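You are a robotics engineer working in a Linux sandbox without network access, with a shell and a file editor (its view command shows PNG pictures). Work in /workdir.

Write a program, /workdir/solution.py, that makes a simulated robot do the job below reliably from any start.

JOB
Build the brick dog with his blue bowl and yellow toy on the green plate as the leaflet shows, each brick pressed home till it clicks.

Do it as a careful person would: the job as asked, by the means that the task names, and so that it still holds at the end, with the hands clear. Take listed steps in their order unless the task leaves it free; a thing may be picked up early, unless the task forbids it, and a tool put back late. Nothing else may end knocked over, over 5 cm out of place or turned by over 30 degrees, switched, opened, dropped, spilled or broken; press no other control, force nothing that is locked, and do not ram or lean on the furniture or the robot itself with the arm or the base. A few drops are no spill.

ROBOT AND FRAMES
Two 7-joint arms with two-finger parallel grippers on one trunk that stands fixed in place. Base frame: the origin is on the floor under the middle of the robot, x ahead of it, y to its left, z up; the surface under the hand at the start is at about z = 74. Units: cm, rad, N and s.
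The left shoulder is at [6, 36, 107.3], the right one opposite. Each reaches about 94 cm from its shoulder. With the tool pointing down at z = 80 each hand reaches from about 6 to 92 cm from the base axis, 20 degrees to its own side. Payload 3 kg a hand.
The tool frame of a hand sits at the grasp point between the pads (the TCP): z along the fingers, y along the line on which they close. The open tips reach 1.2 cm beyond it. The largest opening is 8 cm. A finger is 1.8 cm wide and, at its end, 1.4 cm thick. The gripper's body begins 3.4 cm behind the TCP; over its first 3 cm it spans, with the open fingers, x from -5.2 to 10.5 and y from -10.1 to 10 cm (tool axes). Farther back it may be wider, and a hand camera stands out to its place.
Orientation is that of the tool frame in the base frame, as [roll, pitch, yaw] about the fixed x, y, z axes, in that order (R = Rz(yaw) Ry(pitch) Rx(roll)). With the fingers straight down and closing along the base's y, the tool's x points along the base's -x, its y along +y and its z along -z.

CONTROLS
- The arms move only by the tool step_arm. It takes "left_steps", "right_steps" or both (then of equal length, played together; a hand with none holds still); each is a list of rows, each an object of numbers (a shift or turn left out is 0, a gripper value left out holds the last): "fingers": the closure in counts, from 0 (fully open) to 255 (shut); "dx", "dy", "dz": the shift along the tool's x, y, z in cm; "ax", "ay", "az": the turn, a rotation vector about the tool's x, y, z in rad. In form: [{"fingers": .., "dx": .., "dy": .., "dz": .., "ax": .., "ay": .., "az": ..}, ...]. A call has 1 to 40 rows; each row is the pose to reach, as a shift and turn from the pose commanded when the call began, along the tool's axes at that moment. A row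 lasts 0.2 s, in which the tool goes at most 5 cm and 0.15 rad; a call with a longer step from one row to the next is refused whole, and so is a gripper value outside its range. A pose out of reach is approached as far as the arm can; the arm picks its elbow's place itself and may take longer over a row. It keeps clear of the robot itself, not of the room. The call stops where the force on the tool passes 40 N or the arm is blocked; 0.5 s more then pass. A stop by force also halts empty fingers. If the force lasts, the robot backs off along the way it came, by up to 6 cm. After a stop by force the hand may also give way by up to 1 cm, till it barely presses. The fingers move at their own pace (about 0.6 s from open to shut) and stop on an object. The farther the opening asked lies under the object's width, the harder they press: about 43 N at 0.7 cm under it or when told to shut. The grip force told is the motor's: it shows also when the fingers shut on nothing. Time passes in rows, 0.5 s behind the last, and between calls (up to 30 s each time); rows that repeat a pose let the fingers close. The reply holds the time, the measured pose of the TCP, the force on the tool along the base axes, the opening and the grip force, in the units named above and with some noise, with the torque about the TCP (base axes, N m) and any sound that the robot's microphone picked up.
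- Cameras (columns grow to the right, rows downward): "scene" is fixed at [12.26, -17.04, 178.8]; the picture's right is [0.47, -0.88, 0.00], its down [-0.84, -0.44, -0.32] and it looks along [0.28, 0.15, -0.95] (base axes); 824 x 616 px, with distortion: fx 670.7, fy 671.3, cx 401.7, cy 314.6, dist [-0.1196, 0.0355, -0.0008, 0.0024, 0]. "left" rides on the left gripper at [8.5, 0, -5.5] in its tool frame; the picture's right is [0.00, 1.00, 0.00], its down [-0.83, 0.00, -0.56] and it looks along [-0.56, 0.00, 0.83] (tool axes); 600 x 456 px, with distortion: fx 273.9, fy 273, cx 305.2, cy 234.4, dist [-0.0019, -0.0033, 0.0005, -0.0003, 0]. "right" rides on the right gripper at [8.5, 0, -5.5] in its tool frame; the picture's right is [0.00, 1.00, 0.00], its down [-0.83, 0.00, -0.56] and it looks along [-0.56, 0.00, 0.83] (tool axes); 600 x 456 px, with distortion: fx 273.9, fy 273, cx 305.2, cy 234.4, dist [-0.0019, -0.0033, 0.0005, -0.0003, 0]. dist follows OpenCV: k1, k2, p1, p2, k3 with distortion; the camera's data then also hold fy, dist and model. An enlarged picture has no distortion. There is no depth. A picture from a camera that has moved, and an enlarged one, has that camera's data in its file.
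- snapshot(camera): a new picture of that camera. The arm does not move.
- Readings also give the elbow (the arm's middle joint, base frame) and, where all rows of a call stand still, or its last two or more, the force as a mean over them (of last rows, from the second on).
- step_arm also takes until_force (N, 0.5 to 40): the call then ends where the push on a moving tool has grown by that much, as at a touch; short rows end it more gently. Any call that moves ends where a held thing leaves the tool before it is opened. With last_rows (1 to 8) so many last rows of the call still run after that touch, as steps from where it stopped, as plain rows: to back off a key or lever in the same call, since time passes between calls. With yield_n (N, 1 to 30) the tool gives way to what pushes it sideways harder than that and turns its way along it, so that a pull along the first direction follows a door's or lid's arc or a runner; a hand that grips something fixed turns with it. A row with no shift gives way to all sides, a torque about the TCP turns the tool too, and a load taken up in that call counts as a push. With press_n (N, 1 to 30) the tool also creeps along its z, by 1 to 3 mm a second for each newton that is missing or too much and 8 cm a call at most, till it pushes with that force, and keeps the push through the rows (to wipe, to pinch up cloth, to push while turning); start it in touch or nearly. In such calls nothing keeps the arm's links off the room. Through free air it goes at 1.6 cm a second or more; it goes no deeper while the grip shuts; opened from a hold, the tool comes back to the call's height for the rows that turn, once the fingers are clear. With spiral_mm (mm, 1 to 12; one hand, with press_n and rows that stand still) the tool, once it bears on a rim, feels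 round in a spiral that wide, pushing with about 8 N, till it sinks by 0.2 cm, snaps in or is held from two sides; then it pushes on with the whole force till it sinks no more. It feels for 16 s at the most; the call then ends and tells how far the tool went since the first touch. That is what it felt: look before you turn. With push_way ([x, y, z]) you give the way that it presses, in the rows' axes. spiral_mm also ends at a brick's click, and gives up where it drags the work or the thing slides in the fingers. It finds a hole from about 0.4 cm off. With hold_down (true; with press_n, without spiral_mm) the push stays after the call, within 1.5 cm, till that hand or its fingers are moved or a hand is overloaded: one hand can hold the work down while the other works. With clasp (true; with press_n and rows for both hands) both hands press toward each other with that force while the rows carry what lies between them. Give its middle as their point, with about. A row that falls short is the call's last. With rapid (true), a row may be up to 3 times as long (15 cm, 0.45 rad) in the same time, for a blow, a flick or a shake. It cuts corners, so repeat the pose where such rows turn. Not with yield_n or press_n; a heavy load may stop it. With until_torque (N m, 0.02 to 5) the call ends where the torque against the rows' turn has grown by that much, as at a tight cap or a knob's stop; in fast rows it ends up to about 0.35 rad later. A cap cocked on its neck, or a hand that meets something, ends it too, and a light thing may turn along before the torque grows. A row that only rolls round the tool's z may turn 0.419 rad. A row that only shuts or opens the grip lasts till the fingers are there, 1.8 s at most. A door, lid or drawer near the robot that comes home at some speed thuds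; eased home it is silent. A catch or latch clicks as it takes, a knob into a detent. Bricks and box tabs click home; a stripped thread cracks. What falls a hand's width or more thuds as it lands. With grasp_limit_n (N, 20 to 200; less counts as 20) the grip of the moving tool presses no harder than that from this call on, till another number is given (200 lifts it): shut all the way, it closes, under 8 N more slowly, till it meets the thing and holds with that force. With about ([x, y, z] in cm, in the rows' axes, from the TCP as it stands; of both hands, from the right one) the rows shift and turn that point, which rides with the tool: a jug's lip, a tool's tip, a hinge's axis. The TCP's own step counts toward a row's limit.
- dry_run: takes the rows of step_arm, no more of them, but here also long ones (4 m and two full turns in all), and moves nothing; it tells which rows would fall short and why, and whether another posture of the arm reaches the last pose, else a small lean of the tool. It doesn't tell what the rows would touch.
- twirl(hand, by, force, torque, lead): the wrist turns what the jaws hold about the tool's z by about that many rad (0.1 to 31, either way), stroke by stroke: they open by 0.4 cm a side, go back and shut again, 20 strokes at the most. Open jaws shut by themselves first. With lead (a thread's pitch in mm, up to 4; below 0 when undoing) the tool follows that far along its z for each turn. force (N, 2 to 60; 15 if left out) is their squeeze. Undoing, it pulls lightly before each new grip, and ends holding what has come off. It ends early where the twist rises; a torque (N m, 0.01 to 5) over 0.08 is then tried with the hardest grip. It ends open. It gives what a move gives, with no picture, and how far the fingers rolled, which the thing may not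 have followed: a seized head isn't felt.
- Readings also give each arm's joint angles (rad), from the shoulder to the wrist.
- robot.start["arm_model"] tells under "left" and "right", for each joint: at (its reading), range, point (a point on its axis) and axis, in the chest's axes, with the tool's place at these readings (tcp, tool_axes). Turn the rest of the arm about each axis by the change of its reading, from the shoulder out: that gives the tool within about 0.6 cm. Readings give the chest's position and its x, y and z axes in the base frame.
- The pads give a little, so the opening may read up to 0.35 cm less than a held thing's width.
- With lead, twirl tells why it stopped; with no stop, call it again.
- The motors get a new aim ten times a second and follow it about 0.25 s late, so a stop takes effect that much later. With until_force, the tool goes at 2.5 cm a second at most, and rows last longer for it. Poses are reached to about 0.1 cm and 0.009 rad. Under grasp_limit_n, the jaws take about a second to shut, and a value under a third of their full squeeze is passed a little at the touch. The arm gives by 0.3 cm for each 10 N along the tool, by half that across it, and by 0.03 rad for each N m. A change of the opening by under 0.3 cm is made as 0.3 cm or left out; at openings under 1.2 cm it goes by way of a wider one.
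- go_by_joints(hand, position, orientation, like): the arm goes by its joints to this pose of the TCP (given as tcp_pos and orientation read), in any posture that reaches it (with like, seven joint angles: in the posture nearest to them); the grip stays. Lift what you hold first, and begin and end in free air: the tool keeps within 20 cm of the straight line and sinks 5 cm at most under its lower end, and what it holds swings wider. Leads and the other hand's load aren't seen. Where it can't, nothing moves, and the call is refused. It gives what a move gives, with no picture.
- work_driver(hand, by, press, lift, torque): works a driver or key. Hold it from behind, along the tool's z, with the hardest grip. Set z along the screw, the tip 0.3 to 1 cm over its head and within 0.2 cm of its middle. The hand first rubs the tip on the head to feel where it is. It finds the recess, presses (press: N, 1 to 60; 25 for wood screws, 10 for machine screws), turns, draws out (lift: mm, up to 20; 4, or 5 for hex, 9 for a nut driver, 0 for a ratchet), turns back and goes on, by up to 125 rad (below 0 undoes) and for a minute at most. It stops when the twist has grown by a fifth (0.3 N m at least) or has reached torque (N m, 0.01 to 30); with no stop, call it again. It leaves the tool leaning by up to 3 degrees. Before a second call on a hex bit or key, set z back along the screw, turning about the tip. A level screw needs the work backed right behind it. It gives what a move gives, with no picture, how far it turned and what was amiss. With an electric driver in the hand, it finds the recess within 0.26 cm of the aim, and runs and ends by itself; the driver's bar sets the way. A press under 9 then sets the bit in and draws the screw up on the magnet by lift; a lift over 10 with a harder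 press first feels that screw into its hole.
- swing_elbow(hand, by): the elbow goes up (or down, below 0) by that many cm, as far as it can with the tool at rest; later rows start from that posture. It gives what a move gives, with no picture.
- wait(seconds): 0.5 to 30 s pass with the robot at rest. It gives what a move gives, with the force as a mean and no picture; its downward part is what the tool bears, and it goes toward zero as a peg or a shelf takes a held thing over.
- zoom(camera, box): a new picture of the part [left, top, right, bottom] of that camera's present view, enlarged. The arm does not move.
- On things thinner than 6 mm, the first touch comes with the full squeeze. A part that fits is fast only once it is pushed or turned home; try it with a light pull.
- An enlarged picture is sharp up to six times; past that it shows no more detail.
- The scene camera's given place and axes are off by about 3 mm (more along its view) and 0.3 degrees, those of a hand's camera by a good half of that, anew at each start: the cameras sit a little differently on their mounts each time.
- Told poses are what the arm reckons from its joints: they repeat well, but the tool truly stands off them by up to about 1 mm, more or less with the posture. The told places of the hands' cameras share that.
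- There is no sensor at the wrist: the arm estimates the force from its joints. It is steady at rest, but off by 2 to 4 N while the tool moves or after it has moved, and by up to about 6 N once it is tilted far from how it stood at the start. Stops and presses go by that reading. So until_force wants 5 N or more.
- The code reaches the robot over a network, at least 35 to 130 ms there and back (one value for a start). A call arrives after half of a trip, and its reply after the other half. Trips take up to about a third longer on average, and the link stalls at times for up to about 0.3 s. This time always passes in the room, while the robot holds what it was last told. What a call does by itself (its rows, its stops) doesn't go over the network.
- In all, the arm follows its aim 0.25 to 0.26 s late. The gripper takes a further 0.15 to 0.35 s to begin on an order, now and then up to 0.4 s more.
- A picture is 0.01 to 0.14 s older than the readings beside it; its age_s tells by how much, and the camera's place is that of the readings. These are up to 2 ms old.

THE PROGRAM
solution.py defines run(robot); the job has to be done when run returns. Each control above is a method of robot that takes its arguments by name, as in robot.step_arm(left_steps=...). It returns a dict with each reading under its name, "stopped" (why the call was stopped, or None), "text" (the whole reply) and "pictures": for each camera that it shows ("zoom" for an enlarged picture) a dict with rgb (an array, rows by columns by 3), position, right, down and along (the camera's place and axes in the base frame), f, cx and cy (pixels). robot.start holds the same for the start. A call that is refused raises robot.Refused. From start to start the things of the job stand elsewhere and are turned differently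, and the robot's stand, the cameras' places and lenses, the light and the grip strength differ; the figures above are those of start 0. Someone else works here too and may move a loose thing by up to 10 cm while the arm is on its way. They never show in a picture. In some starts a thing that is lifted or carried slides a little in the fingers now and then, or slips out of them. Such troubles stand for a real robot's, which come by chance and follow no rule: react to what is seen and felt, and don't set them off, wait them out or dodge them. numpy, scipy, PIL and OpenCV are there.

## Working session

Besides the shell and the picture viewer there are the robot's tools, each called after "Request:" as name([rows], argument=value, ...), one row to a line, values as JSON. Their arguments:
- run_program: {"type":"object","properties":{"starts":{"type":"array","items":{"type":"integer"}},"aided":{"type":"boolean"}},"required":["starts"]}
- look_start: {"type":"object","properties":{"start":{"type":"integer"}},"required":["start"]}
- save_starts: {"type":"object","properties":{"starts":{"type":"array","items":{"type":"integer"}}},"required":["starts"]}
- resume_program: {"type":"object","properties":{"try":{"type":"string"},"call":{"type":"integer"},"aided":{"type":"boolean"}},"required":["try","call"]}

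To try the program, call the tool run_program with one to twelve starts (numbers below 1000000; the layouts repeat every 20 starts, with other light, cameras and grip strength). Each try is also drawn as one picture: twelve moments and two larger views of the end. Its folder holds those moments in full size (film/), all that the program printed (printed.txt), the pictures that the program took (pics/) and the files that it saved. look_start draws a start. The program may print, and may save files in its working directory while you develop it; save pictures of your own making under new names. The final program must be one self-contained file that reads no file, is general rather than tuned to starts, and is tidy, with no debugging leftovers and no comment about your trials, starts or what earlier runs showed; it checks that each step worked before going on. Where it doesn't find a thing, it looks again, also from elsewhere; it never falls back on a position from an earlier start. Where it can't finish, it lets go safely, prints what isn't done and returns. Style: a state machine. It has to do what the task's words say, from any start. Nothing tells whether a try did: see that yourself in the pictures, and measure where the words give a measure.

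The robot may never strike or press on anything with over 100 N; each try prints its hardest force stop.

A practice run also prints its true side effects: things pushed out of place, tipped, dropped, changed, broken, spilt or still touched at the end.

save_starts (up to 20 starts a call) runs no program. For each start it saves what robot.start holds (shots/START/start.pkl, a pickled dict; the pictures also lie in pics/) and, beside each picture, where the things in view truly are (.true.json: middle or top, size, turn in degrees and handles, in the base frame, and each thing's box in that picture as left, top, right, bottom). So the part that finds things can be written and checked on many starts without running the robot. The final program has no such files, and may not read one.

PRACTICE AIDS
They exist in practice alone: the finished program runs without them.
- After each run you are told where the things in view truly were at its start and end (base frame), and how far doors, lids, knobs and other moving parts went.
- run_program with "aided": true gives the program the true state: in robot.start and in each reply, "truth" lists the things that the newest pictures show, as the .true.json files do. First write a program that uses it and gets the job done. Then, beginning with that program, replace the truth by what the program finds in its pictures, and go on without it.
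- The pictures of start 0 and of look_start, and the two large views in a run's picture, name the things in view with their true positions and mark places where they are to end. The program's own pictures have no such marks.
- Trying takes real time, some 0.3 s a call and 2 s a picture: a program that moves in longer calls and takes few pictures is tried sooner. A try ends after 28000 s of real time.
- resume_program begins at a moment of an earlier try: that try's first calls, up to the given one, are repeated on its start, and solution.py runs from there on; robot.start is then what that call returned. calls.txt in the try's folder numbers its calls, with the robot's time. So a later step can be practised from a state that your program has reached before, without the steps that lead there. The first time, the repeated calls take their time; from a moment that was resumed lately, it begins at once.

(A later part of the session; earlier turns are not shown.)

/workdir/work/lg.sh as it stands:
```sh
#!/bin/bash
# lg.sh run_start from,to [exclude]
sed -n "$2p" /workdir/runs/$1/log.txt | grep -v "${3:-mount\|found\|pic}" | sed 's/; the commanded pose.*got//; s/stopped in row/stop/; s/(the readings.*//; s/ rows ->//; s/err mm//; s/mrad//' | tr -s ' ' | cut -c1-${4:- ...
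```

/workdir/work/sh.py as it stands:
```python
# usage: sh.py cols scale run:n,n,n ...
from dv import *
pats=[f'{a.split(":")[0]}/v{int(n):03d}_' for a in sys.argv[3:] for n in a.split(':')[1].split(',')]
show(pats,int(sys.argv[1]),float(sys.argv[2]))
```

```bash
cd /workdir/work && cat ../src/c_view.py | sed -n 75,181p; ./lg.sh 030_start25 335,404 "mount\|found" 150
```

```text
    def sample(self, image, pixels):
        return cv2.remap(image, pixels.astype(np.float32), None, cv2.INTER_LINEAR, borderMode=cv2.BORDER_REPLICATE)


def camera_pose(picture):
    pose = np.eye(4)
    axes = np.column_stack([picture["right"], picture["down"], picture["along"]])
    pose[:3, :3] = Rotation.from_matrix(axes).as_matrix()
    pose[:3, 3] = picture["position"]
    return pose


# ---------------------------------------------------------------- fitting a shape to the edges in pictures

Fit = namedtuple("Fit", "pose support")


class Edges:
    """The edge points of a shape that one view shows."""

    def __init__(self, view, shape, pose, owners=None, most=1500):
        self.view = view
        chosen = np.flatnonzero(view.shows(view.project(apply(pose, shape.points))))
        if owners is not None:
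            chosen = chosen[np.isin(shape.owner[chosen], owners)]
        chosen = chosen[~shape.hides(shape.points[chosen], apply(inverse(pose), view.eye))]
        count = len(chosen)
        for cover, place in view.covers:
            chosen = chosen[~cover.hides(apply(inverse(place) @ pose, shape.points[chosen]), apply(inverse(place), view.eye))]
        self.uncovered = len(chosen) / max(1, count)
        if len(chosen) > most:
            chosen = chosen[np.linspace(0, len(chosen) - 1, most).astype(int)]
        self.points, self.tangents = shape.points[chosen], shape.tangents[chosen]
        self.is_detail = shape.is_detail[chosen]
        self.scale = view.scale_at(apply(pose, self.points.mean(0))) if len(chosen) else 1.0

    def project(self, pose):
        """The points in the picture and the normals of their edges."""
        pixels = self.view.project(apply(pose, self.points))
        way = self.view.project(apply(pose, self.points + 0.01 * self.tangents)) - pixels
        way /= np.maximum(np.linalg.norm(way, axis=1, keepdims=True), 1e-9)
        return pixels, way[:, ::-1] * [1, -1]

    def slopes(self, pixels, normals, reach):
        """How steeply the colour changes along each normal, from -reach to reach pixels, and the grain there."""
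        steps = np.arange(-reach - 1, reach + 2)
        profile = self.view.sample(self.view.smooth, pixels[:, None] + steps[:, None] * normals[:, None])
        return np.linalg.norm(profile[:, 2:] - profile[:, :-2], axis=-1), 2.0 + 0.02 * profile[:, 1:-1].mean(-1)

    def match(self, pixels, normals, width):
        """For each point the distance to the likeliest edge within about that width, and its strength."""
        reach = int(np.ceil(2.2 * width)) + 1
        slopes, grain = self.slopes(pixels, normals, reach)
        steps = np.arange(-reach + 1, reach)
        inner = slopes[:, 1:-1]
        peaks = inner / grain[:, 1:-1] * ((inner >= slopes[:, :-2]) & (inner > slopes[:, 2:]))
        best = (np.sqrt(peaks) * np.exp(-0.5 * (steps / width) ** 2)).argmax(1)
        rows = np.arange(len(best))
        before, at, after = (slopes[rows, best + k] for k in range(3))
        between = np.clip(0.5 * (before - after) / np.minimum(before - 2 * at + after, -1e-6), -0.5, 0.5)
        strength = peaks[rows, best]
        return steps[best] + between, np.clip((strength - 0.8) / 2.5, 0, 1)

    def jacobian(self, pose, pixels, normals):
        return np.column_stack([
            ((self.view.project(apply(moved(pose, 1e-4 * unit), self.points)) - pixels) * normals).sum(1) / 1e-4
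            for unit in np.eye(6)])

    def agreement(self, pose):
        """For each point, from 0 to 1, how plainly the picture has an edge there."""
        tolerance = max(1.0, 0.035 * self.scale)
        miss, strength = self.match(*self.project(pose), 1.5 * tolerance)
        return strength * np.exp(-0.5 * (miss / tolerance) ** 2)


def fit_edges(views, shape, guess, spread, reach=0.25, prior=None, owners=None):
    """Moves the shape from the guess till its edges lie on those in the views.

    spread: how far the pose may stand off the prior (the guess by default), along and about its own axes.
    """
    pose, prior = guess, guess if prior is None else prior
    stiffness = np.diag(1 / np.square(spread))
    sets = []
    for round_, width in enumerate(np.geomspace(reach, 0.025, 8)):
        if round_ in (0, 4):
            sets = [edges for edges in (Edges(view, shape, pose, owners) for view in views) if len(edges.points) > 10]
        if not sets:
            return Fit(guess, 0.0)
        slopes, misses, strengths, widths = [], [], [], []
        for edges in sets:
            pixels, normals = edges.project(pose)
            in_pixels = max(1.2, width * edges.scale)
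            miss, strength = edges.match(pixels, normals, in_pixels)
            slopes.append(edges.jacobian(pose, pixels, normals))
            misses.append(miss)
            strengths.append(strength)
            widths.append(np.full(len(miss), in_pixels))
        slopes, misses, strengths, widths = map(np.concatenate, (slopes, misses, strengths, widths))
        away, change = offset(prior, pose), np.zeros(6)
        for _ in range(4):
            weights = strengths / (1 + ((misses - slopes @ change) / (0.5 * widths)) ** 2) ** 2 / widths ** 2 / 4
            information = slopes.T @ (slopes * weights[:, None])
            change = np.linalg.solve(information + stiffness, slopes.T @ (weights * misses) - stiffness @ away)
        pose = moved(pose, change)
    return Fit(pose, float(np.concatenate([edges.agreement(pose) for edges in sets]).mean()))


 193.0 load mm[-0. -0. 0.] [0 0 0] sup 0.92 in hand [-0.06 -0. 1.28]
 193.0 pic v081_4_ALIGN
 193.0 model [49.56 -8.92 74.00 y73.8] mm[ 0.3 -0.2 0.1] [ 0 -1 1] sup 0.87
 193.0 PRESS 4 orange 2x2 plate
 194.6 r 3 [48.7 -0.41 78.55] h74 [-0.4 -0.2 -0.4] [-1 -4 -4] F [-0.9, -0.3, 0.7] o 3.1 j0.2/-0.3/-0.4 
 195.8 r 3 [48.7 -0.41 78.1 ] h74 [-0.3 -0.1 -0.5] [-3 3 5] F [-0.7, -1.6, 1.7] o 3.1 j0.2/-0.3/-0.4 
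 198.6 r 11 [48.7 -0.41 78.05] h74 [-0.1 -0.2 -1. ] [-3 3 5] F [1.3, -0.6, 1.3] o 3.1 j0.2/-0.3/-0.4 
 200.2 r 5 [48.56 -0.52 77.43] h74 [-1.4 -1.1 -4. ] [ 2 -4 7] F [1.1, 0.3, 8.4] o 3.1 j0.2/-0.3/-0.4 click 
 201.3 r 2 [48.7 -0.41 77.8 ] h74 [-0. -0.1 -0.3] [ 0 -1 5] F [-1.1, -0.7, 2.5] o 3.1 j0.2/-0.3/-0.4 
 202.3 r 1 [48.7 -0.41 77.8 ] h74 [-0.1 0.1 0.3] [ 0 -1 7] F [-0.5, 0.0, 0.2] o 4.18 j0.2/-0.3/-0.4 
 203.7 r 4 [48.69 -0.4 84.79] h74 [0.5 0.3 0.1] [0 0 3] F [0.1, 0.8, -1.6] o 4.18 j0.3/-0.2/-0.5 
 203.7 VERIFY 4 orange 2x2 plate
 203.7 pic v082_4_VERIFY
 203.7 model [49.55 -9.00 73.99 y73.4] mm[-0.7 -0.2 -0. ] [ 1 1 -6] sup 0.82
 203.7 PRINT 5 of 17: the orange 2x2 plate is home.
 203.7 model [49.55 -9.00 73.99 y73.4] mm[-0.7 -0.2 -0.1] [ 0 1 -6] sup 0.87
 203.7 CHOOSE 5 brown 2x8 plate
 203.7 plan right brown 2x8 plate cost 0.1 ready True cpu 0.0
 203.7 APPROACH 5 brown 2x8 plate
 207.5 r 14 [ 58.43 -47.96 82.34] h-16 [ 0.4 -0.3 -0.4] [ 0 -2 -4] F [-1.6, -0.6, -1.2] o 4.78 j-0.2/0.1/-0.0 
 207.5 pic v083_5_APPROACH
 207.5 pic v084_5_APPROACH_z
 207.5 + brown 2x8 plate [58.30 -48.12 73.98 y163.9] 0.90 
 207.5 GRASP 5 brown 2x8 plate
 210.2 r 3 [ 58.3 -48.12 78.34] h-16 [-0.2 0.8 -0.1] [ 2 -2 1] F [-0.6, 0.9, 1.1] o 4.78 j-0.2/0.2/-0.1 
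 212.3 r 7 [ 58.3 -48.12 75.34] h-16 [ 0.1 0.7 -0.5] [ 2 -2 1] F [-1.2, -0.1, -0.9] o 4.78 j-0.1/0.2/-0.1 until
 214.0 r 1 [ 58.3 -48.09 75.36] h-16 [ 0. 0.4 -0.3] [ 1 -2 1] F [-1.1, -0.1, -0.9] o 3.1 j-0.1/0.2/-0.1 
 215.4 r 4 [ 58.3 -48.12 79.34] h-16 [-0.1 0.2 0.1] [ 2 -2 1] F [-1.0, -0.5, -1.2] o 3.1 j-0.2/0.2/-0.1 
 215.4 pic v085_5_GRASP_z
 215.4 load mm[-0.1 0.1 -0.4] [-1 2 2] sup 0.92 in hand [-0.01 -0.01 1.38]
 215.4 CARRY 5 brown 2x8 plate
 215.4 PRINT The brown 2x8 plate has slipped out of the fingers.
 215.4 RECOVER 5 brown 2x8 plate
 219.9 r 7 [ 52.89 -26.06 92. ] h36 [0.2 0.2 0.3] [2 2 2] F [-1.8, 0.1, -0.8] o 0.0 j0.1/-0.0/-0.4 
 219.9 pic v086_5_RECOVER
 219.9 pic v087_5_RECOVER_z
 219.9 + brown 2x4 brick [51.21 -31.34 74.00 y18.4] 0.72 
 219.9 pic v088_5_RECOVER_z
 219.9 + lump [10.99 7.51] [56.23 -29.73 74.00 y0.0] 0.00 
 219.9 model [49.55 -9.00 73.99 y73.4] mm[0. 0. 0.] [0 0 0] sup 0.00
 219.9 fallen? brown 2x8 plate ('[52.92 -29.23 80.62 y-168.2]', 'up[ 0.31 -0.95 0.04]', '0.66')
 219.9 + brown 2x8 plate [52.92 -29.23 80.62 y-168.2] 0.66 TUMBLED up[ 0.31 -0.95 0.04] 
 219.9 pic v089_5_RECOVER_z
 219.9 + black 2x2 plate [51.99 6.20 74.02 y28.9] 0.92 
 219.9 CHOOSE 5 brown 2x8 plate
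 219.9 SEARCH 5 brown 2x8 plate
 235.9 r 8 [ 51.87 -32.44 89.48] h68 [ 0.1 -0.3 0.2] [0 0 4] F [-1.2, -0.5, 0.8] o 0.0 j0.0/-0.0/-1.1 
 235.9 pic v090_5_SEARCH
 235.9 pic v091_5_SEARCH_z
 235.9 + lump [11.79 7.04] [58.35 -28.93 74.00 y0.0] 0.00 
 235.9 pic v092_5_SEARCH_z
 235.9 + brown 2x8 plate [54.35 -29.95 73.98 y14.8] 0.66 
 235.9 model [49.50 -9.02 74.00 y73.4] mm[-0.4 0.5 0.1] [0 0 0] sup 0.88
 235.9 fallen? brown 2x8 plate ('[54.11 -30.47 74.89 y18.2]', 'up[0.08 0.13 0.99]', '0.83')
 235.9 + brown 2x8 plate [54.11 -30.47 74.89 y18.2] 0.83 TUMBLED up[0.08 0.13 0.99] 
 235.9 CHOOSE 5 brown 2x8 plate
 235.9 plan right brown 2x8 plate cost 10.9 ready False cpu 0.1
 235.9 APPROACH 5 brown 2x8 plate
 252.8 r 8 [ 56.37 -29.6 82.81] h19 [-0.1 0.4 0.5] [-4 1 -1] F [-2.3, -0.3, 0.1] o 4.73 j-0.1/0.1/-0.2 
 252.8 pic v093_5_APPROACH
 252.8 pic v094_5_APPROACH_z
 252.8 + brown 2x4 brick [51.15 -31.33 74.01 y18.9] 0.64 
 252.8 + brown 2x4 brick [56.74 -29.39 74.00 y19.1] 0.52 
 252.8 model [49.30 -9.02 74.00 y74.3] mm[-0.9 2.4 0.1] [ 1 1 16] sup 0.91
 252.8 Traceback (most recent call last):
 File "solution.py", line 2265, in attend
 try: new = _attend(self, state)
```

```bash
cd /workdir/work && python sh.py 3 0.8 030_start25:86,88,90,92,93,94
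```

```text
(no output)
```

View /workdir/work/m0.png

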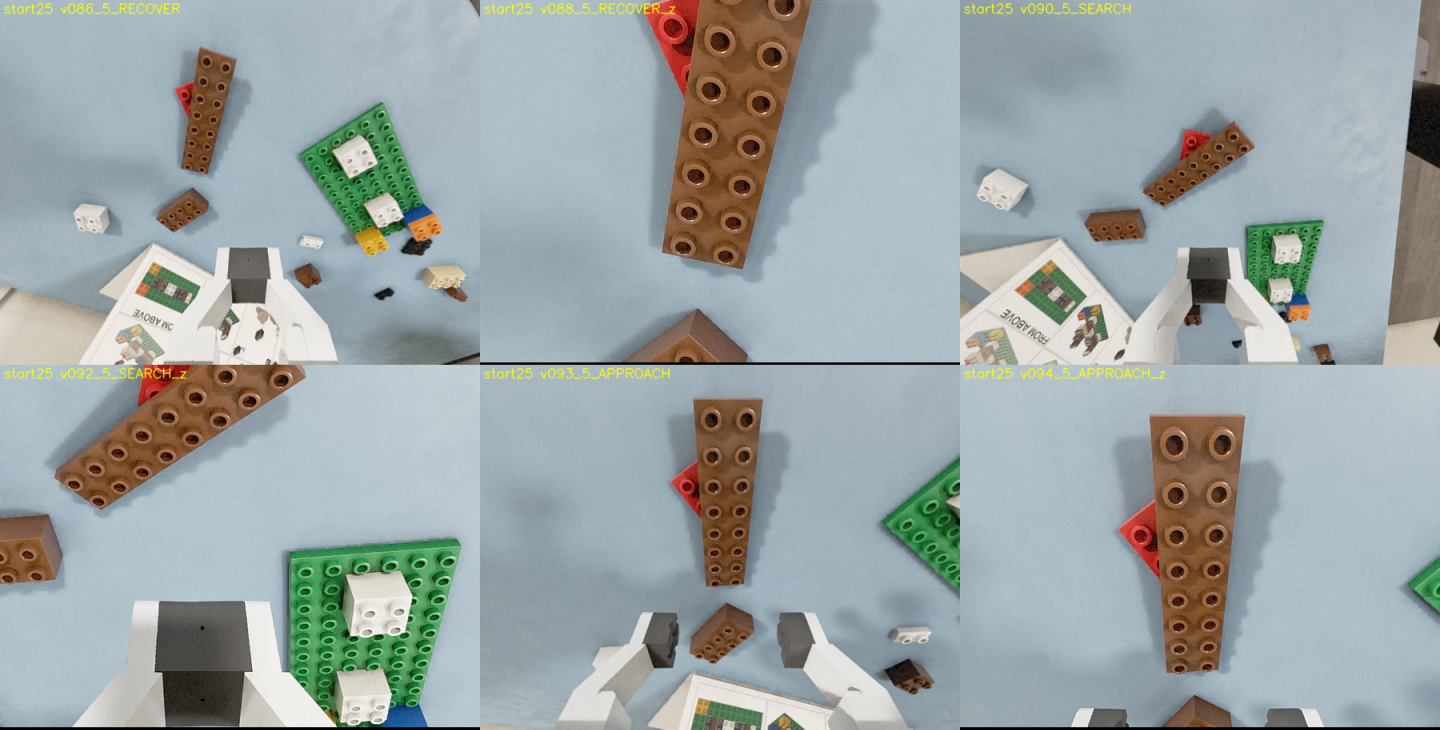

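```bash
cd /workdir/work && ./lg.sh 030_start29 708,735 "mount\|found\|pic" 120; echo; ./lg.sh 030_start28 536,580 "mount\|found\|pic\|+" 130
```

```text
 411.6 r 5 [ 54.64 -10.27 83.5 ] h82 [-0.6 -0.1 -0.3] [ 3 -1 -4] F [-0.8, 0.2, 1.0] o 3.1 j0.4/-0.3/-0.8 until
 411.6 load mm[-0.1 -0. 0.1] [0 0 0] sup 0.90 in hand [0.04 0. 1.33]
 411.6 model [55.56 -3.17 74.03 y82.6] mm[-0.1 0. 0. ] [2 1 2] sup 0.81
 411.6 PRESS 13 white 1x2 plate
 413.3 r 4 [ 54.66 -10.26 83.1 ] h83 [0.1 0.1 0.4] [ 4 -2 -2] F [0.2, -0.7, 0.6] o 3.1 j0.4/-0.3/-0.8 
 414.4 r 3 [ 54.66 -10.26 82.65] h83 [-0.1 -0.4 -0.8] [-4 2 -2] F [0.4, 0.0, 4.1] o 3.1 j0.4/-0.3/-0.8 
 417.2 r 11 [ 54.66 -10.26 82.63] h83 [ 0.1 -0.5 -0.7] [-3 2 -2] F [1.2, -0.1, 2.4] o 3.1 j0.4/-0.3/-0.8 
 418.3 r 3 [ 54.57 -10.31 82.28] h83 [-0.3 -1. -1.6] [-3 2 -2] F [1.7, 0.8, 4.0] o 3.1 j0.4/-0.3/-0.7 click 
 419.3 r 2 [ 54.66 -10.26 82.41] h83 [ 0.3 -0.1 -0.3] [-3 2 -2] F [0.4, 0.3, 3.2] o 3.1 j0.4/-0.3/-0.7 pop 
 420.4 r 1 [ 54.66 -10.26 82.41] h83 [ 0.4 -0.3 0.7] [-3 2 -2] F [-0.1, -0.2, 0.8] o 4.1 j0.4/-0.3/-0.7 click 
 421.8 r 4 [ 54.67 -10.28 89.38] h83 [-0.2 0.1 -0.3] [-3 2 -1] F [0.8, -0.8, 0.3] o 4.1 j0.4/-0.2/-0.8 
 421.8 FIRM_UP 13 white 1x2 plate
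 423.2 r 2 [ 54.65 -10.31 88.33] h83 [-0.5 -0.2 -0.2] [ 1 -2 1] F [1.4, -0.7, 0.4] o 0.0 j0.4/-0.2/-0.8 
 425.0 r 6 [ 54.65 -10.31 84.33] h83 [0.3 0.4 0.3] [ 1 -2 1] F [0.7, -0.6, 1.4] o 0.0 j0.4/-0.3/-0.8 
 426.8 r 6 [ 54.58 -10.35 83.34] h83 [-0.3 -0.2 -0.3] [ 1 -2 1] F [-1.2, -1.7, 1.2] o 0.0 j0.4/-0.3/-0.8 
 427.9 r 3 [ 54.56 -10.36 82.95] h83 [-0.5 -0.5 -3.6] [ 4 -4 1] F [-0.3, -1.3, 7.4] o 0.0 j0.4/-0.3/-0.8 
 428.9 r 2 [ 54.56 -10.36 82.89] h83 [-0.5 -0.6 -4.2] [ 4 -4 1] F [-0.8, -1.5, 8.3] o 0.0 j0.4/-0.3/-0.8 
 429.8 r 2 [ 54.54 -10.37 82.79] h83 [-0.7 -0.8 -5.2] [ 4 -4 1] F [-1.5, -2.0, 10.5] o 0.0 j0.4/-0.3/-0.8 
 430.8 r 2 [ 54.65 -10.31 83.28] h83 [-0.1 0.2 -0.4] [ 0 -2 1] F [-0.8, -0.9, 2.8] o 0.0 j0.4/-0.3/-0.8 
 432.1 r 4 [ 54.65 -10.31 88.33] h83 [0.3 0.4 0.2] [ 0 -2 1] F [-0.3, 0.0, 0.1] o 0.0 j0.4/-0.2/-0.8 
 433.5 r 1 [ 54.63 -10.32 88.32] h83 [-0.4 -0.3 0.1] [ 0 -2 1] F [0.4, -0.2, -0.2] o 4.12 j0.4/-0.2/-0.8 
 433.5 VERIFY 13 white 1x2 plate
 433.5 model [55.63 -3.16 73.96 y82.5] mm[ 0.2 -0.7 -0.7] [-2 0 -2] sup 0.71
 433.5 PRINT 14 of 17: the white 1x2 plate is home.

 342.6 r 14 [ 36. -54. 108.] h-0 [-0.2 0.3 0.1] [ 1 -2 2] F [-0.9, 0.0, 1.3] o 4.1 j-0.0/-0.0/-0.5 
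 345.6 l 12 [37.74 29. 82.34] h-29 [ 0.4 -1. -0.6] [ 2 2 -6] F [1.6, 1.8, 1.2] o 4.79 j-0.2/-0.0/-0.3 
 345.6 GRASP 9 black 2x2 plate
 348.9 l 2 [34.21 30.03 81.34] h-29 [ 0.7 0. -0.1] [ 0 0 -5] F [1.2, 1.0, 0.6] o 4.79 j-1.3/-0.5/0.1 
 348.9 dry run: falls short
 348.9 CHOOSE 9 black 2x2 plate
 348.9 plan left black 2x2 plate cost 1.7 ready True cpu 0.0
 348.9 APPROACH 9 black 2x2 plate
 352.3 l 13 [ 36. 54. 108.] h-0 [-0.6 0.8 0.8] [2 7 2] F [-1.2, 1.1, -1.6] o 4.79 j-0.8/-0.7/0.1 
 355.4 l 12 [37.8 29.27 82.34] h61 [ 0.4 -0.4 -0.3] [-4 2 -2] F [0.5, 1.9, -0.5] o 4.79 j-0.7/-0.0/1.3 
 355.4 GRASP 9 black 2x2 plate
 358.2 l 2 [34.37 29.73 81.34] h61 [-0. -0.2 -0.2] [-2 0 -2] F [0.5, 2.1, -0.3] o 4.79 j-1.3/-0.4/1.6 
 358.2 dry run: falls short
 358.2 CHOOSE 9 black 2x2 plate
 358.2 plan left black 2x2 plate cost 1.8 ready True cpu 0.0
 358.2 APPROACH 9 black 2x2 plate
 361.6 l 13 [ 36. 54. 108.] h-0 [0.4 1.3 0.8] [ 7 -2 -4] F [1.5, 1.9, -2.2] o 4.79 j-0.9/-0.8/0.2 
 361.6 UNWIND left [-0.225, -0.66, -0.286, 2.641, -0.188, 1.147, -0.372]
 367.9 l 17 [37.73 28.98 82.34] h-119 [ 0.5 -0.9 -0.1] [4 2 2] F [1.0, 3.2, -0.9] o 4.79 j-0.4/-0.0/-1.8 
 367.9 GRASP 9 black 2x2 plate
 371.1 l 2 [34.56 30.2 81.34] h-119 [-0.2 -0.3 0.1] [2 3 0] F [0.0, 1.4, -1.0] o 4.79 j-1.3/-0.4/-1.6 
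 371.1 dry run: falls short
 371.1 CHOOSE 9 black 2x2 plate
 371.1 plan right black 2x2 plate cost 2.4 ready True cpu 0.0
 371.1 APPROACH 9 black 2x2 plate
 375.2 l 17 [ 36. 54. 108.] h-0 [-0.1 -0.1 0.4] [-1 1 2] F [0.4, -0.2, -0.9] o 4.79 j-0.6/-0.5/-0.1 
 381.3 r 24 [34.56 30.2 82.34] h61 [-0. 1. -1.1] [-4 2 0] F [-0.2, -0.6, 2.0] o 4.79 j0.5/-0.5/0.3 
 381.3 GRASP 9 black 2x2 plate
 383.6 r 3 [34.52 29.97 78.34] h61 [-0.4 0.2 -1.1] [-4 0 2] F [0.7, 0.7, 3.0] o 4.79 j0.4/-0.5/0.3 
 385.6 r 7 [34.52 29.97 75.34] h61 [-0.5 -0.2 0.3] [-4 0 2] F [0.7, 0.8, 4.0] o 4.79 j0.4/-0.5/0.3 until
 386.9 r 1 [34.54 29.98 75.33] h61 [-0.2 -0.3 0.2] [-3 0 1] F [0.7, 0.9, 4.0] o 3.08 j0.4/-0.5/0.3 
 388.3 r 4 [34.52 29.97 79.34] h61 [-0. 0.1 0.1] [-4 0 2] F [1.6, 1.2, -0.8] o 3.08 j0.4/-0.5/0.3 
```

```bash
cd /workdir/work && ./lg.sh 030_start30 795,892 "mount\|found\|pic\|+\| r [0-9] \| l [0-9] \| . 11 " 120; ./lg.sh 030_start30 985,1060 "mount\|found\|pic\|+\| [lr] [0-9] \| . 11 " 120
```

```text
 482.6 load mm[0. 0. 0.1] [ 1 0 -1] sup 0.86 in hand [-0. 0. 1.33]
 482.6 CARRY 13 white 1x2 plate
 486.2 r 14 [ 62. -24.39 88.35] h-94 [-0.6 -0.1 -0. ] [-3 5 -5] F [0.1, 0.2, -3.9] o 3.11 j-0.6/0.4/1.6 
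 486.2 model [62.59 -17.19 74.00 y86.3] mm[ 0.2 -1.1 0.2] [-2 1 2] sup 0.39
 486.2 ALIGN 13 white 1x2 plate
 486.2 load mm[ 0.4 -0.1 -0.3] [0 0 0] sup 0.87 in hand [-0.04 0.01 1.36]
 489.6 load mm[-0.3 -0. 0.2] [0 0 0] sup 0.90 in hand [-0.01 0. 1.34]
 489.6 model [62.59 -17.21 73.97 y86.2] mm[-0.2 -0.1 -0.3] [-1 0 -3] sup 0.32
 489.6 PRESS 13 white 1x2 plate
 498.5 RESEAT 13 white 1x2 plate
 498.5 load mm[-0. 0. 0.] [1 0 0] sup 0.92 in hand [-0.01 0. 1.34]
 498.5 model [62.62 -17.20 73.99 y86.5] mm[ 0.1 -0.3 0.2] [-1 0 6] sup 0.33
 500.1 PRESS 13 white 1x2 plate
 508.2 RESEAT 13 white 1x2 plate
 508.2 load mm[-0.2 -0. 0.2] [0 0 0] sup 0.91 in hand [-0.01 -0. 1.34]
 508.2 model [62.64 -17.14 74.00 y86.5] mm[ 0.6 -0.1 0.1] [ 0 -1 0] sup 0.33
 509.9 PRESS 13 white 1x2 plate
 518.2 RESEAT 13 white 1x2 plate
 518.2 load mm[-0.1 0. 0.1] [0 0 0] sup 0.91 in hand [-0.01 0. 1.34]
 518.2 model [62.61 -17.14 73.99 y86.5] mm[-0. 0.2 -0.2] [0 0 1] sup 0.35
 519.7 PRESS 13 white 1x2 plate
 528.0 RESEAT 13 white 1x2 plate
 528.0 load mm[-0.2 -0. 0.1] [0 0 0] sup 0.91 in hand [-0.01 -0. 1.34]
 528.0 model [62.65 -17.13 74.00 y86.5] mm[ 0.2 -0.3 0.1] [1 0 0] sup 0.32
 529.7 risen True
 533.6 FIRM_UP 13 white 1x2 plate
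 545.1 VERIFY 13 white 1x2 plate
 545.1 model [62.66 -17.11 74.00 y86.5] mm[ 0.1 -0.1 0. ] [ 0 -1 0] sup 0.35
 545.1 PRINT The white 1x2 plate has not stayed on.
 545.1 RECOVER 13 white 1x2 plate
 546.9 SCAN 13 white 1x2 plate
 637.2 ALIGN 13 white 1x2 plate
 637.2 load mm[-0.4 0. -1.4] [0 0 0] sup 0.67 in hand [ 0.24 -0.01 1.08]
 641.1 load mm[ 0. -0. -0.] [0 0 0] sup 0.68 in hand [ 0.23 -0.01 1.08]
 641.1 model [60.49 -17.60 74.03 y79.6] mm[-0.3 -0.1 0.2] [1 1 2] sup 0.77
 641.1 PRESS 13 white 1x2 plate
 650.0 RESEAT 13 white 1x2 plate
 650.0 load mm[-0. -0. 0.] [0 0 0] sup 0.70 in hand [ 0.23 -0.01 1.08]
 650.0 model [60.48 -17.59 74.02 y79.5] mm[ 0.1 0.1 -0. ] [ 3 -1 -2] sup 0.83
 651.7 PRESS 13 white 1x2 plate
 660.2 RESEAT 13 white 1x2 plate
 660.2 load mm[-0. 0. 0.] [0 0 0] sup 0.70 in hand [ 0.24 -0.01 1.08]
 660.2 model [60.55 -17.55 74.03 y79.7] mm[ 0.4 -0.6 0.1] [1 1 3] sup 0.84
 662.1 PRESS 13 white 1x2 plate
 670.5 RESEAT 13 white 1x2 plate
 670.5 load mm[ 0. 0. -0.] [0 0 0] sup 0.69 in hand [ 0.23 -0.01 1.08]
 670.5 model [60.56 -17.55 74.04 y79.8] mm[ 0.1 -0.1 0.1] [ 0 -1 1] sup 0.84
 672.5 PRESS 13 white 1x2 plate
 681.2 RESEAT 13 white 1x2 plate
 681.2 load mm[ 0. -0. 0.] [0 0 0] sup 0.69 in hand [ 0.23 -0.01 1.08]
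 681.2 model [60.69 -17.47 74.04 y79.8] mm[ 1. -1.1 0. ] [0 1 0] sup 0.84
 683.1 risen False
 684.6 SET_DOWN 13 white 1x2 plate
 686.5 load mm[-0. -0. -0.] [0 0 0] sup 0.67 in hand [ 0.23 -0.01 1.08]
 693.0 CHOOSE 13 white 1x2 plate
```

```bash
cd /workdir/work && ./lg.sh 030_start30 899,1000 "mount\|found\|model" 130 | cut -c1-130; ./lg.sh 030_start30 1060,1100 "mount\|found\|model\|rows" 100 | grep "pic\|[A-Z][A-Z]" | head -20
```

```text
 555.5 + white 1x2 plate [62.17 -22.94 80.83 y-92.5] 0.71 TUMBLED up[ 0.05 0.77 -0.64] 
 555.5 CHOOSE 13 white 1x2 plate
 555.5 plan right white 1x2 plate cost 27.5 ready False cpu 0.6
 555.5 APPROACH 13 white 1x2 plate
 573.1 r 36 [ 62.15 -23.2 88.44] h-93 [-0.1 -0.3 0.1] [-4 -2 -1] F [1.7, 1.4, -2.2] o 4.76 j-0.7/0.5/1.5 
 573.1 pic v178_13_APPROACH
 573.1 pic v179_13_APPROACH_z
 573.1 fallen? white 1x2 plate ('[62.32 -22.75 81.39 y-55.9]', 'up[ 0.11 0.79 -0.61]', '0.80')
 573.1 + white 1x2 plate [62.32 -22.75 81.39 y-55.9] 0.80 TUMBLED up[ 0.11 0.79 -0.61] 
 573.1 GRASP 13 white 1x2 plate
 582.5 r 8 [ 60.78 -22.58 87.14] h-97 [0.3 0.2 0.4] [ 1 2 -3] F [3.8, 0.7, 0.2] o 5.08 j-0.3/1.7/0.2 
 583.8 r 3 [ 60.78 -22.58 84.14] h-97 [ 0.7 0.1 -0.1] [ 1 3 -2] F [1.9, 0.6, 2.3] o 5.08 j-0.3/1.8/0.1 
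 585.8 r 7 [ 61.84 -22.71 81.58] h-97 [ 0.1 -0.4 -0.5] [ 3 3 -2] F [3.2, 0.4, 1.6] o 5.08 j-0.3/1.8/0.1 until
 587.5 r 1 [ 61.82 -22.72 81.59] h-97 [ 3. 3.4 -2.4] [ -5 8 -10] F [5.2, 1.0, 11.7] o 0.73 j-0.3/1.8/0.1 
 589.5 r 1 [ 61.87 -22.71 81.72] h-97 [ 4.5 6.4 -4.5] [-6 11 -6] F [6.3, -1.8, 11.4] o 4.93 j-0.3/1.8/0.1 FALSE 
 590.7 r 3 [ 60.78 -22.58 87.14] h-97 [-5. -7. 5.4] [ 7 -16 11] F [2.6, 1.2, -1.9] o 5.0 j-0.3/1.7/0.2 FALSE 
 590.7 SEARCH 13 white 1x2 plate
 596.5 r 23 [ 61.21 -25.25 89.18] h68 [ 0.4 -0. 0.2] [ 2 -2 -3] F [0.6, -1.0, -1.6] o 5.0 j-0.3/0.1/-1.1 
 596.5 pic v180_13_SEARCH
 596.5 pic v181_13_SEARCH_z
 596.5 pic v182_13_SEARCH_z
 596.5 + white 1x2 plate [69.80 -24.03 75.06 y92.0] 0.92 TUMBLED up[ 0. 0. -1.] 
 596.5 pic v183_13_SEARCH_z
 596.5 fallen? white 1x2 plate None
 596.5 CHOOSE 13 white 1x2 plate
 596.5 plan right white 1x2 plate cost 20.7 ready False cpu 0.5
 596.5 APPROACH 13 white 1x2 plate
 603.5 r 16 [ 71.2 -23.98 82.76] h-178 [ 0.2 -0. 0. ] [ 4 -2 -5] F [0.7, -0.2, -1.7] o 3.11 j0.1/-0.1/-2.9 
 603.5 pic v184_13_APPROACH
 603.5 pic v185_13_APPROACH_z
 603.5 + white 1x2 plate [69.20 -24.36 74.01 y91.7] 0.72 
 603.5 APPROACH 13 white 1x2 plate
 605.3 r 2 [ 69.51 -24.35 82.53] h-178 [ 0.7 -0.6 -0. ] [-4 2 0] F [1.4, 0.8, -1.5] o 3.11 j0.1/-0.1/-2.9 
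 605.3 pic v186_13_APPROACH
 605.3 pic v187_13_APPROACH_z
 605.3 + white 1x2 plate [69.21 -24.36 74.00 y91.9] 0.71 
 605.3 GRASP 13 white 1x2 plate
 607.6 r 4 [ 69.52 -24.35 78.53] h-178 [ 0.5 -0.4 -0.1] [ 0 -3 2] F [1.5, -0.6, -2.1] o 3.11 j0.1/-0.0/-3.0 
 609.5 r 7 [ 69.52 -24.35 75.53] h-178 [-0.1 -0.2 0.5] [ 0 -3 2] F [0.0, 0.0, -0.9] o 3.11 j0.1/-0.1/-3.0 until
 610.9 r 1 [ 69.51 -24.34 75.51] h-178 [-0.2 -0.1 0.4] [ 0 -2 2] F [0.0, 0.0, -0.8] o 1.5 j0.1/-0.1/-3.0 
 612.3 r 4 [ 69.52 -24.35 79.53] h-178 [-0.1 0.6 -0.4] [ 0 -3 2] F [1.2, -0.1, -4.4] o 1.5 j0.1/-0.1/-3.0 
 612.3 pic v188_13_GRASP_z
 612.3 load mm[-0.2 -2.6 5.4] [0 0 0] sup 0.66 in hand [0.2 0.02 0.97]
 612.3 CARRY 13 white 1x2 plate
 612.3 SET_DOWN 13 white 1x2 plate
 616.4 r 15 [ 72.52 -26.3 80.49] h90 [-0.1 0.5 0.3] [ 4 -3 -7] F [0.9, 1.0, -0.3] o 1.5 j-0.0/0.4/-1.8 
 616.4 pic v189_13_SET_DOWN
 616.4 pic v190_13_SET_DOWN_z
 616.4 load mm[-0. 0.1 -0.1] [0 0 0] sup 0.61 in hand [0.19 0.02 0.98]
 618.0 r 2 [ 72.52 -26.31 78.29] h90 [-0.4 -0.5 -0. ] [ 2 -3 0] F [0.4, 1.8, -1.2] o 1.5 j-0.0/0.4/-1.8 
 620.2 r 7 [ 72.52 -26.31 75.54] h90 [ 0. 0. -1.4] [ 4 -1 0] F [1.3, 0.0, 0.4] o 1.47 j-0.0/0.5/-1.8 until
 620.2 + white 1x2 plate [72.50 -26.29 74.00 y-0.0] 1.00 
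 621.4 r 1 [ 72.52 -26.32 75.58] h90 [0.4 0. 0.1] [ 3 -1 0] F [0.9, -0.3, -0.3] o 3.18 j-0.0/0.5/-1.8 
 622.8 r 4 [ 72.52 -26.33 82.57] h90 [-0.3 0.7 0.6] [ 2 -1 0] F [0.7, -0.6, -1.8] o 3.18 j-0.0/0.4/-1.8 
 622.8 CHOOSE 13 white 1x2 plate
 622.8 plan right white 1x2 plate cost 0.2 ready True cpu 0.0
 622.8 APPROACH 13 white 1x2 plate
 626.0 r 13 [ 72.5 -26.29 82.34] h180 [ 0.2 -0.1 0.3] [-4 2 -1] F [0.1, -0.8, -2.6] o 4.79 j0.1/-0.1/-2.9 
 626.0 pic v191_13_APPROACH
 626.0 pic v192_13_APPROACH_z
 626.0 + white 1x2 plate [71.97 -26.54 74.00 y179.9] 0.72 
 626.0 GRASP 13 white 1x2 plate
 628.0 r 3 [ 71.97 -26.54 78.34] h180 [ 0.2 -0.2 -0.6] [-4 2 -1] F [-0.6, 0.6, -3.0] o 4.79 j0.1/-0.1/-2.9 
 630.0 r 7 [ 71.97 -26.54 75.34] h180 [0.5 0.1 0. ] [-4 2 -1] F [0.7, 0.3, -1.1] o 4.79 j0.1/-0.1/-2.9 until
 631.9 r 1 [ 71.99 -26.54 75.34] h180 [ 0.2 -0.6 -0. ] [2 0 0] F [1.3, 0.5, -2.1] o 3.11 j0.1/-0.1/-2.9 
 633.3 r 4 [ 71.97 -26.54 79.34] h180 [-0.4 0.2 0.4] [ 2 -2 -1] F [1.5, -0.1, -4.0] o 3.11 j0.1/-0.1/-2.9 
 633.3 pic v193_13_GRASP_z
 633.3 load mm[-1.9 0.1 4.1] [0 0 0] sup 0.70 in hand [0.19 0.01 0.93]
 633.3 CARRY 13 white 1x2 plate
 637.2 r 14 [ 59.25 -24.5 87.98] h80 [-0.3 -0.3 0. ] [-3 2 -6] F [1.3, 0.9, -2.3] o 3.11 j-0.2/0.1/-1.3 
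 637.2 pic v194_13_CARRY
 637.2 pic v195_13_CARRY_z
 637.2 ALIGN 13 white 1x2 plate
 637.2 pic v196_13_ALIGN_z
 637.2 load mm[-0.4 0. -1.4] [0 0 0] sup 0.67 in hand [ 0.24 -0.01 1.08]
 639.5 r 4 [ 59.19 -24.41 85.23] h80 [ 1.1 0.5 -0.1] [ 1 -3 3] F [2.1, -0.1, -1.4] o 3.11 j-0.3/0.2/-1.3 
 641.1 r 5 [ 59.19 -24.41 83.23] h80 [ 0.3 -0.7 0.5] [ 1 -3 3] F [1.7, -1.0, -1.0] o 3.11 j-0.2/0.2/-1.3 until
 641.1 pic v197_13_ALIGN_z
 641.1 load mm[ 0. -0. -0.] [0 0 0] sup 0.68 in hand [ 0.23 -0.01 1.08]
 641.1 pic v198_13_ALIGN
 641.1 PRESS 13 white 1x2 plate
 642.9 r 3 [ 59.22 -24.44 82.86] h80 [-0.1 -0.6 -1.1] [ 0 -1 -2] F [1.0, -1.2, 1.4] o 3.11 j-0.2/0.2/-1.3 
 644.0 r 3 [ 59.22 -24.44 82.41] h80 [ 0. -1.2 -5.3] [3 1 0] F [1.0, -3.7, 11.0] o 3.11 j-0.2/0.2/-1.3 
 646.8 r 11 [ 59.22 -24.44 82.84] h80 [-0.1 -0.2 -1.1] [ 0 -1 -2] F [1.3, -0.9, -0.3] o 3.11 j-0.2/0.2/-1.3 
 648.0 r 3 [ 59.22 -24.44 82.54] h80 [-0.2 -0.4 -4. ] [2 1 0] F [-2.3, -1.5, 6.5] o 3.11 j-0.2/0.2/-1.3 
 649.0 r 2 [ 59.2 -24.44 82.42] h80 [-0.2 -0.6 -5.2] [2 1 0] F [-0.8, -0.8, 8.0] o 3.11 j-0.2/0.2/-1.3 
 693.0 CHOOSE 13 white 1x2 plate
 693.0 APPROACH 13 white 1x2 plate
 694.4 pic v210_13_APPROACH
 694.4 pic v211_13_APPROACH_z
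 694.4 + white 1x2 plate [57.52 -32.23 75.09 y45.4] 0.98 TUMBLED up[-0. 0.01 -1. ] 
 694.4 GRASP 13 white 1x2 plate
 704.0 pic v212_13_GRASP_z
 704.0 CARRY 13 white 1x2 plate
 704.0 HAND_OVER 13 white 1x2 plate
 717.1 pic v213_13_HAND_OVER_z
 731.4 pic v214_13_HAND_OVER_z
 731.4 CARRY 13 white 1x2 plate
 734.5 SET_DOWN 13 white 1x2 plate
 738.3 pic v215_13_SET_DOWN
 738.3 pic v216_13_SET_DOWN_z
```

```bash
cd /workdir/work && python sh.py 4 0.65 030_start30:179,182,185,188,192,193,197,211
```

```text
(no output)
```

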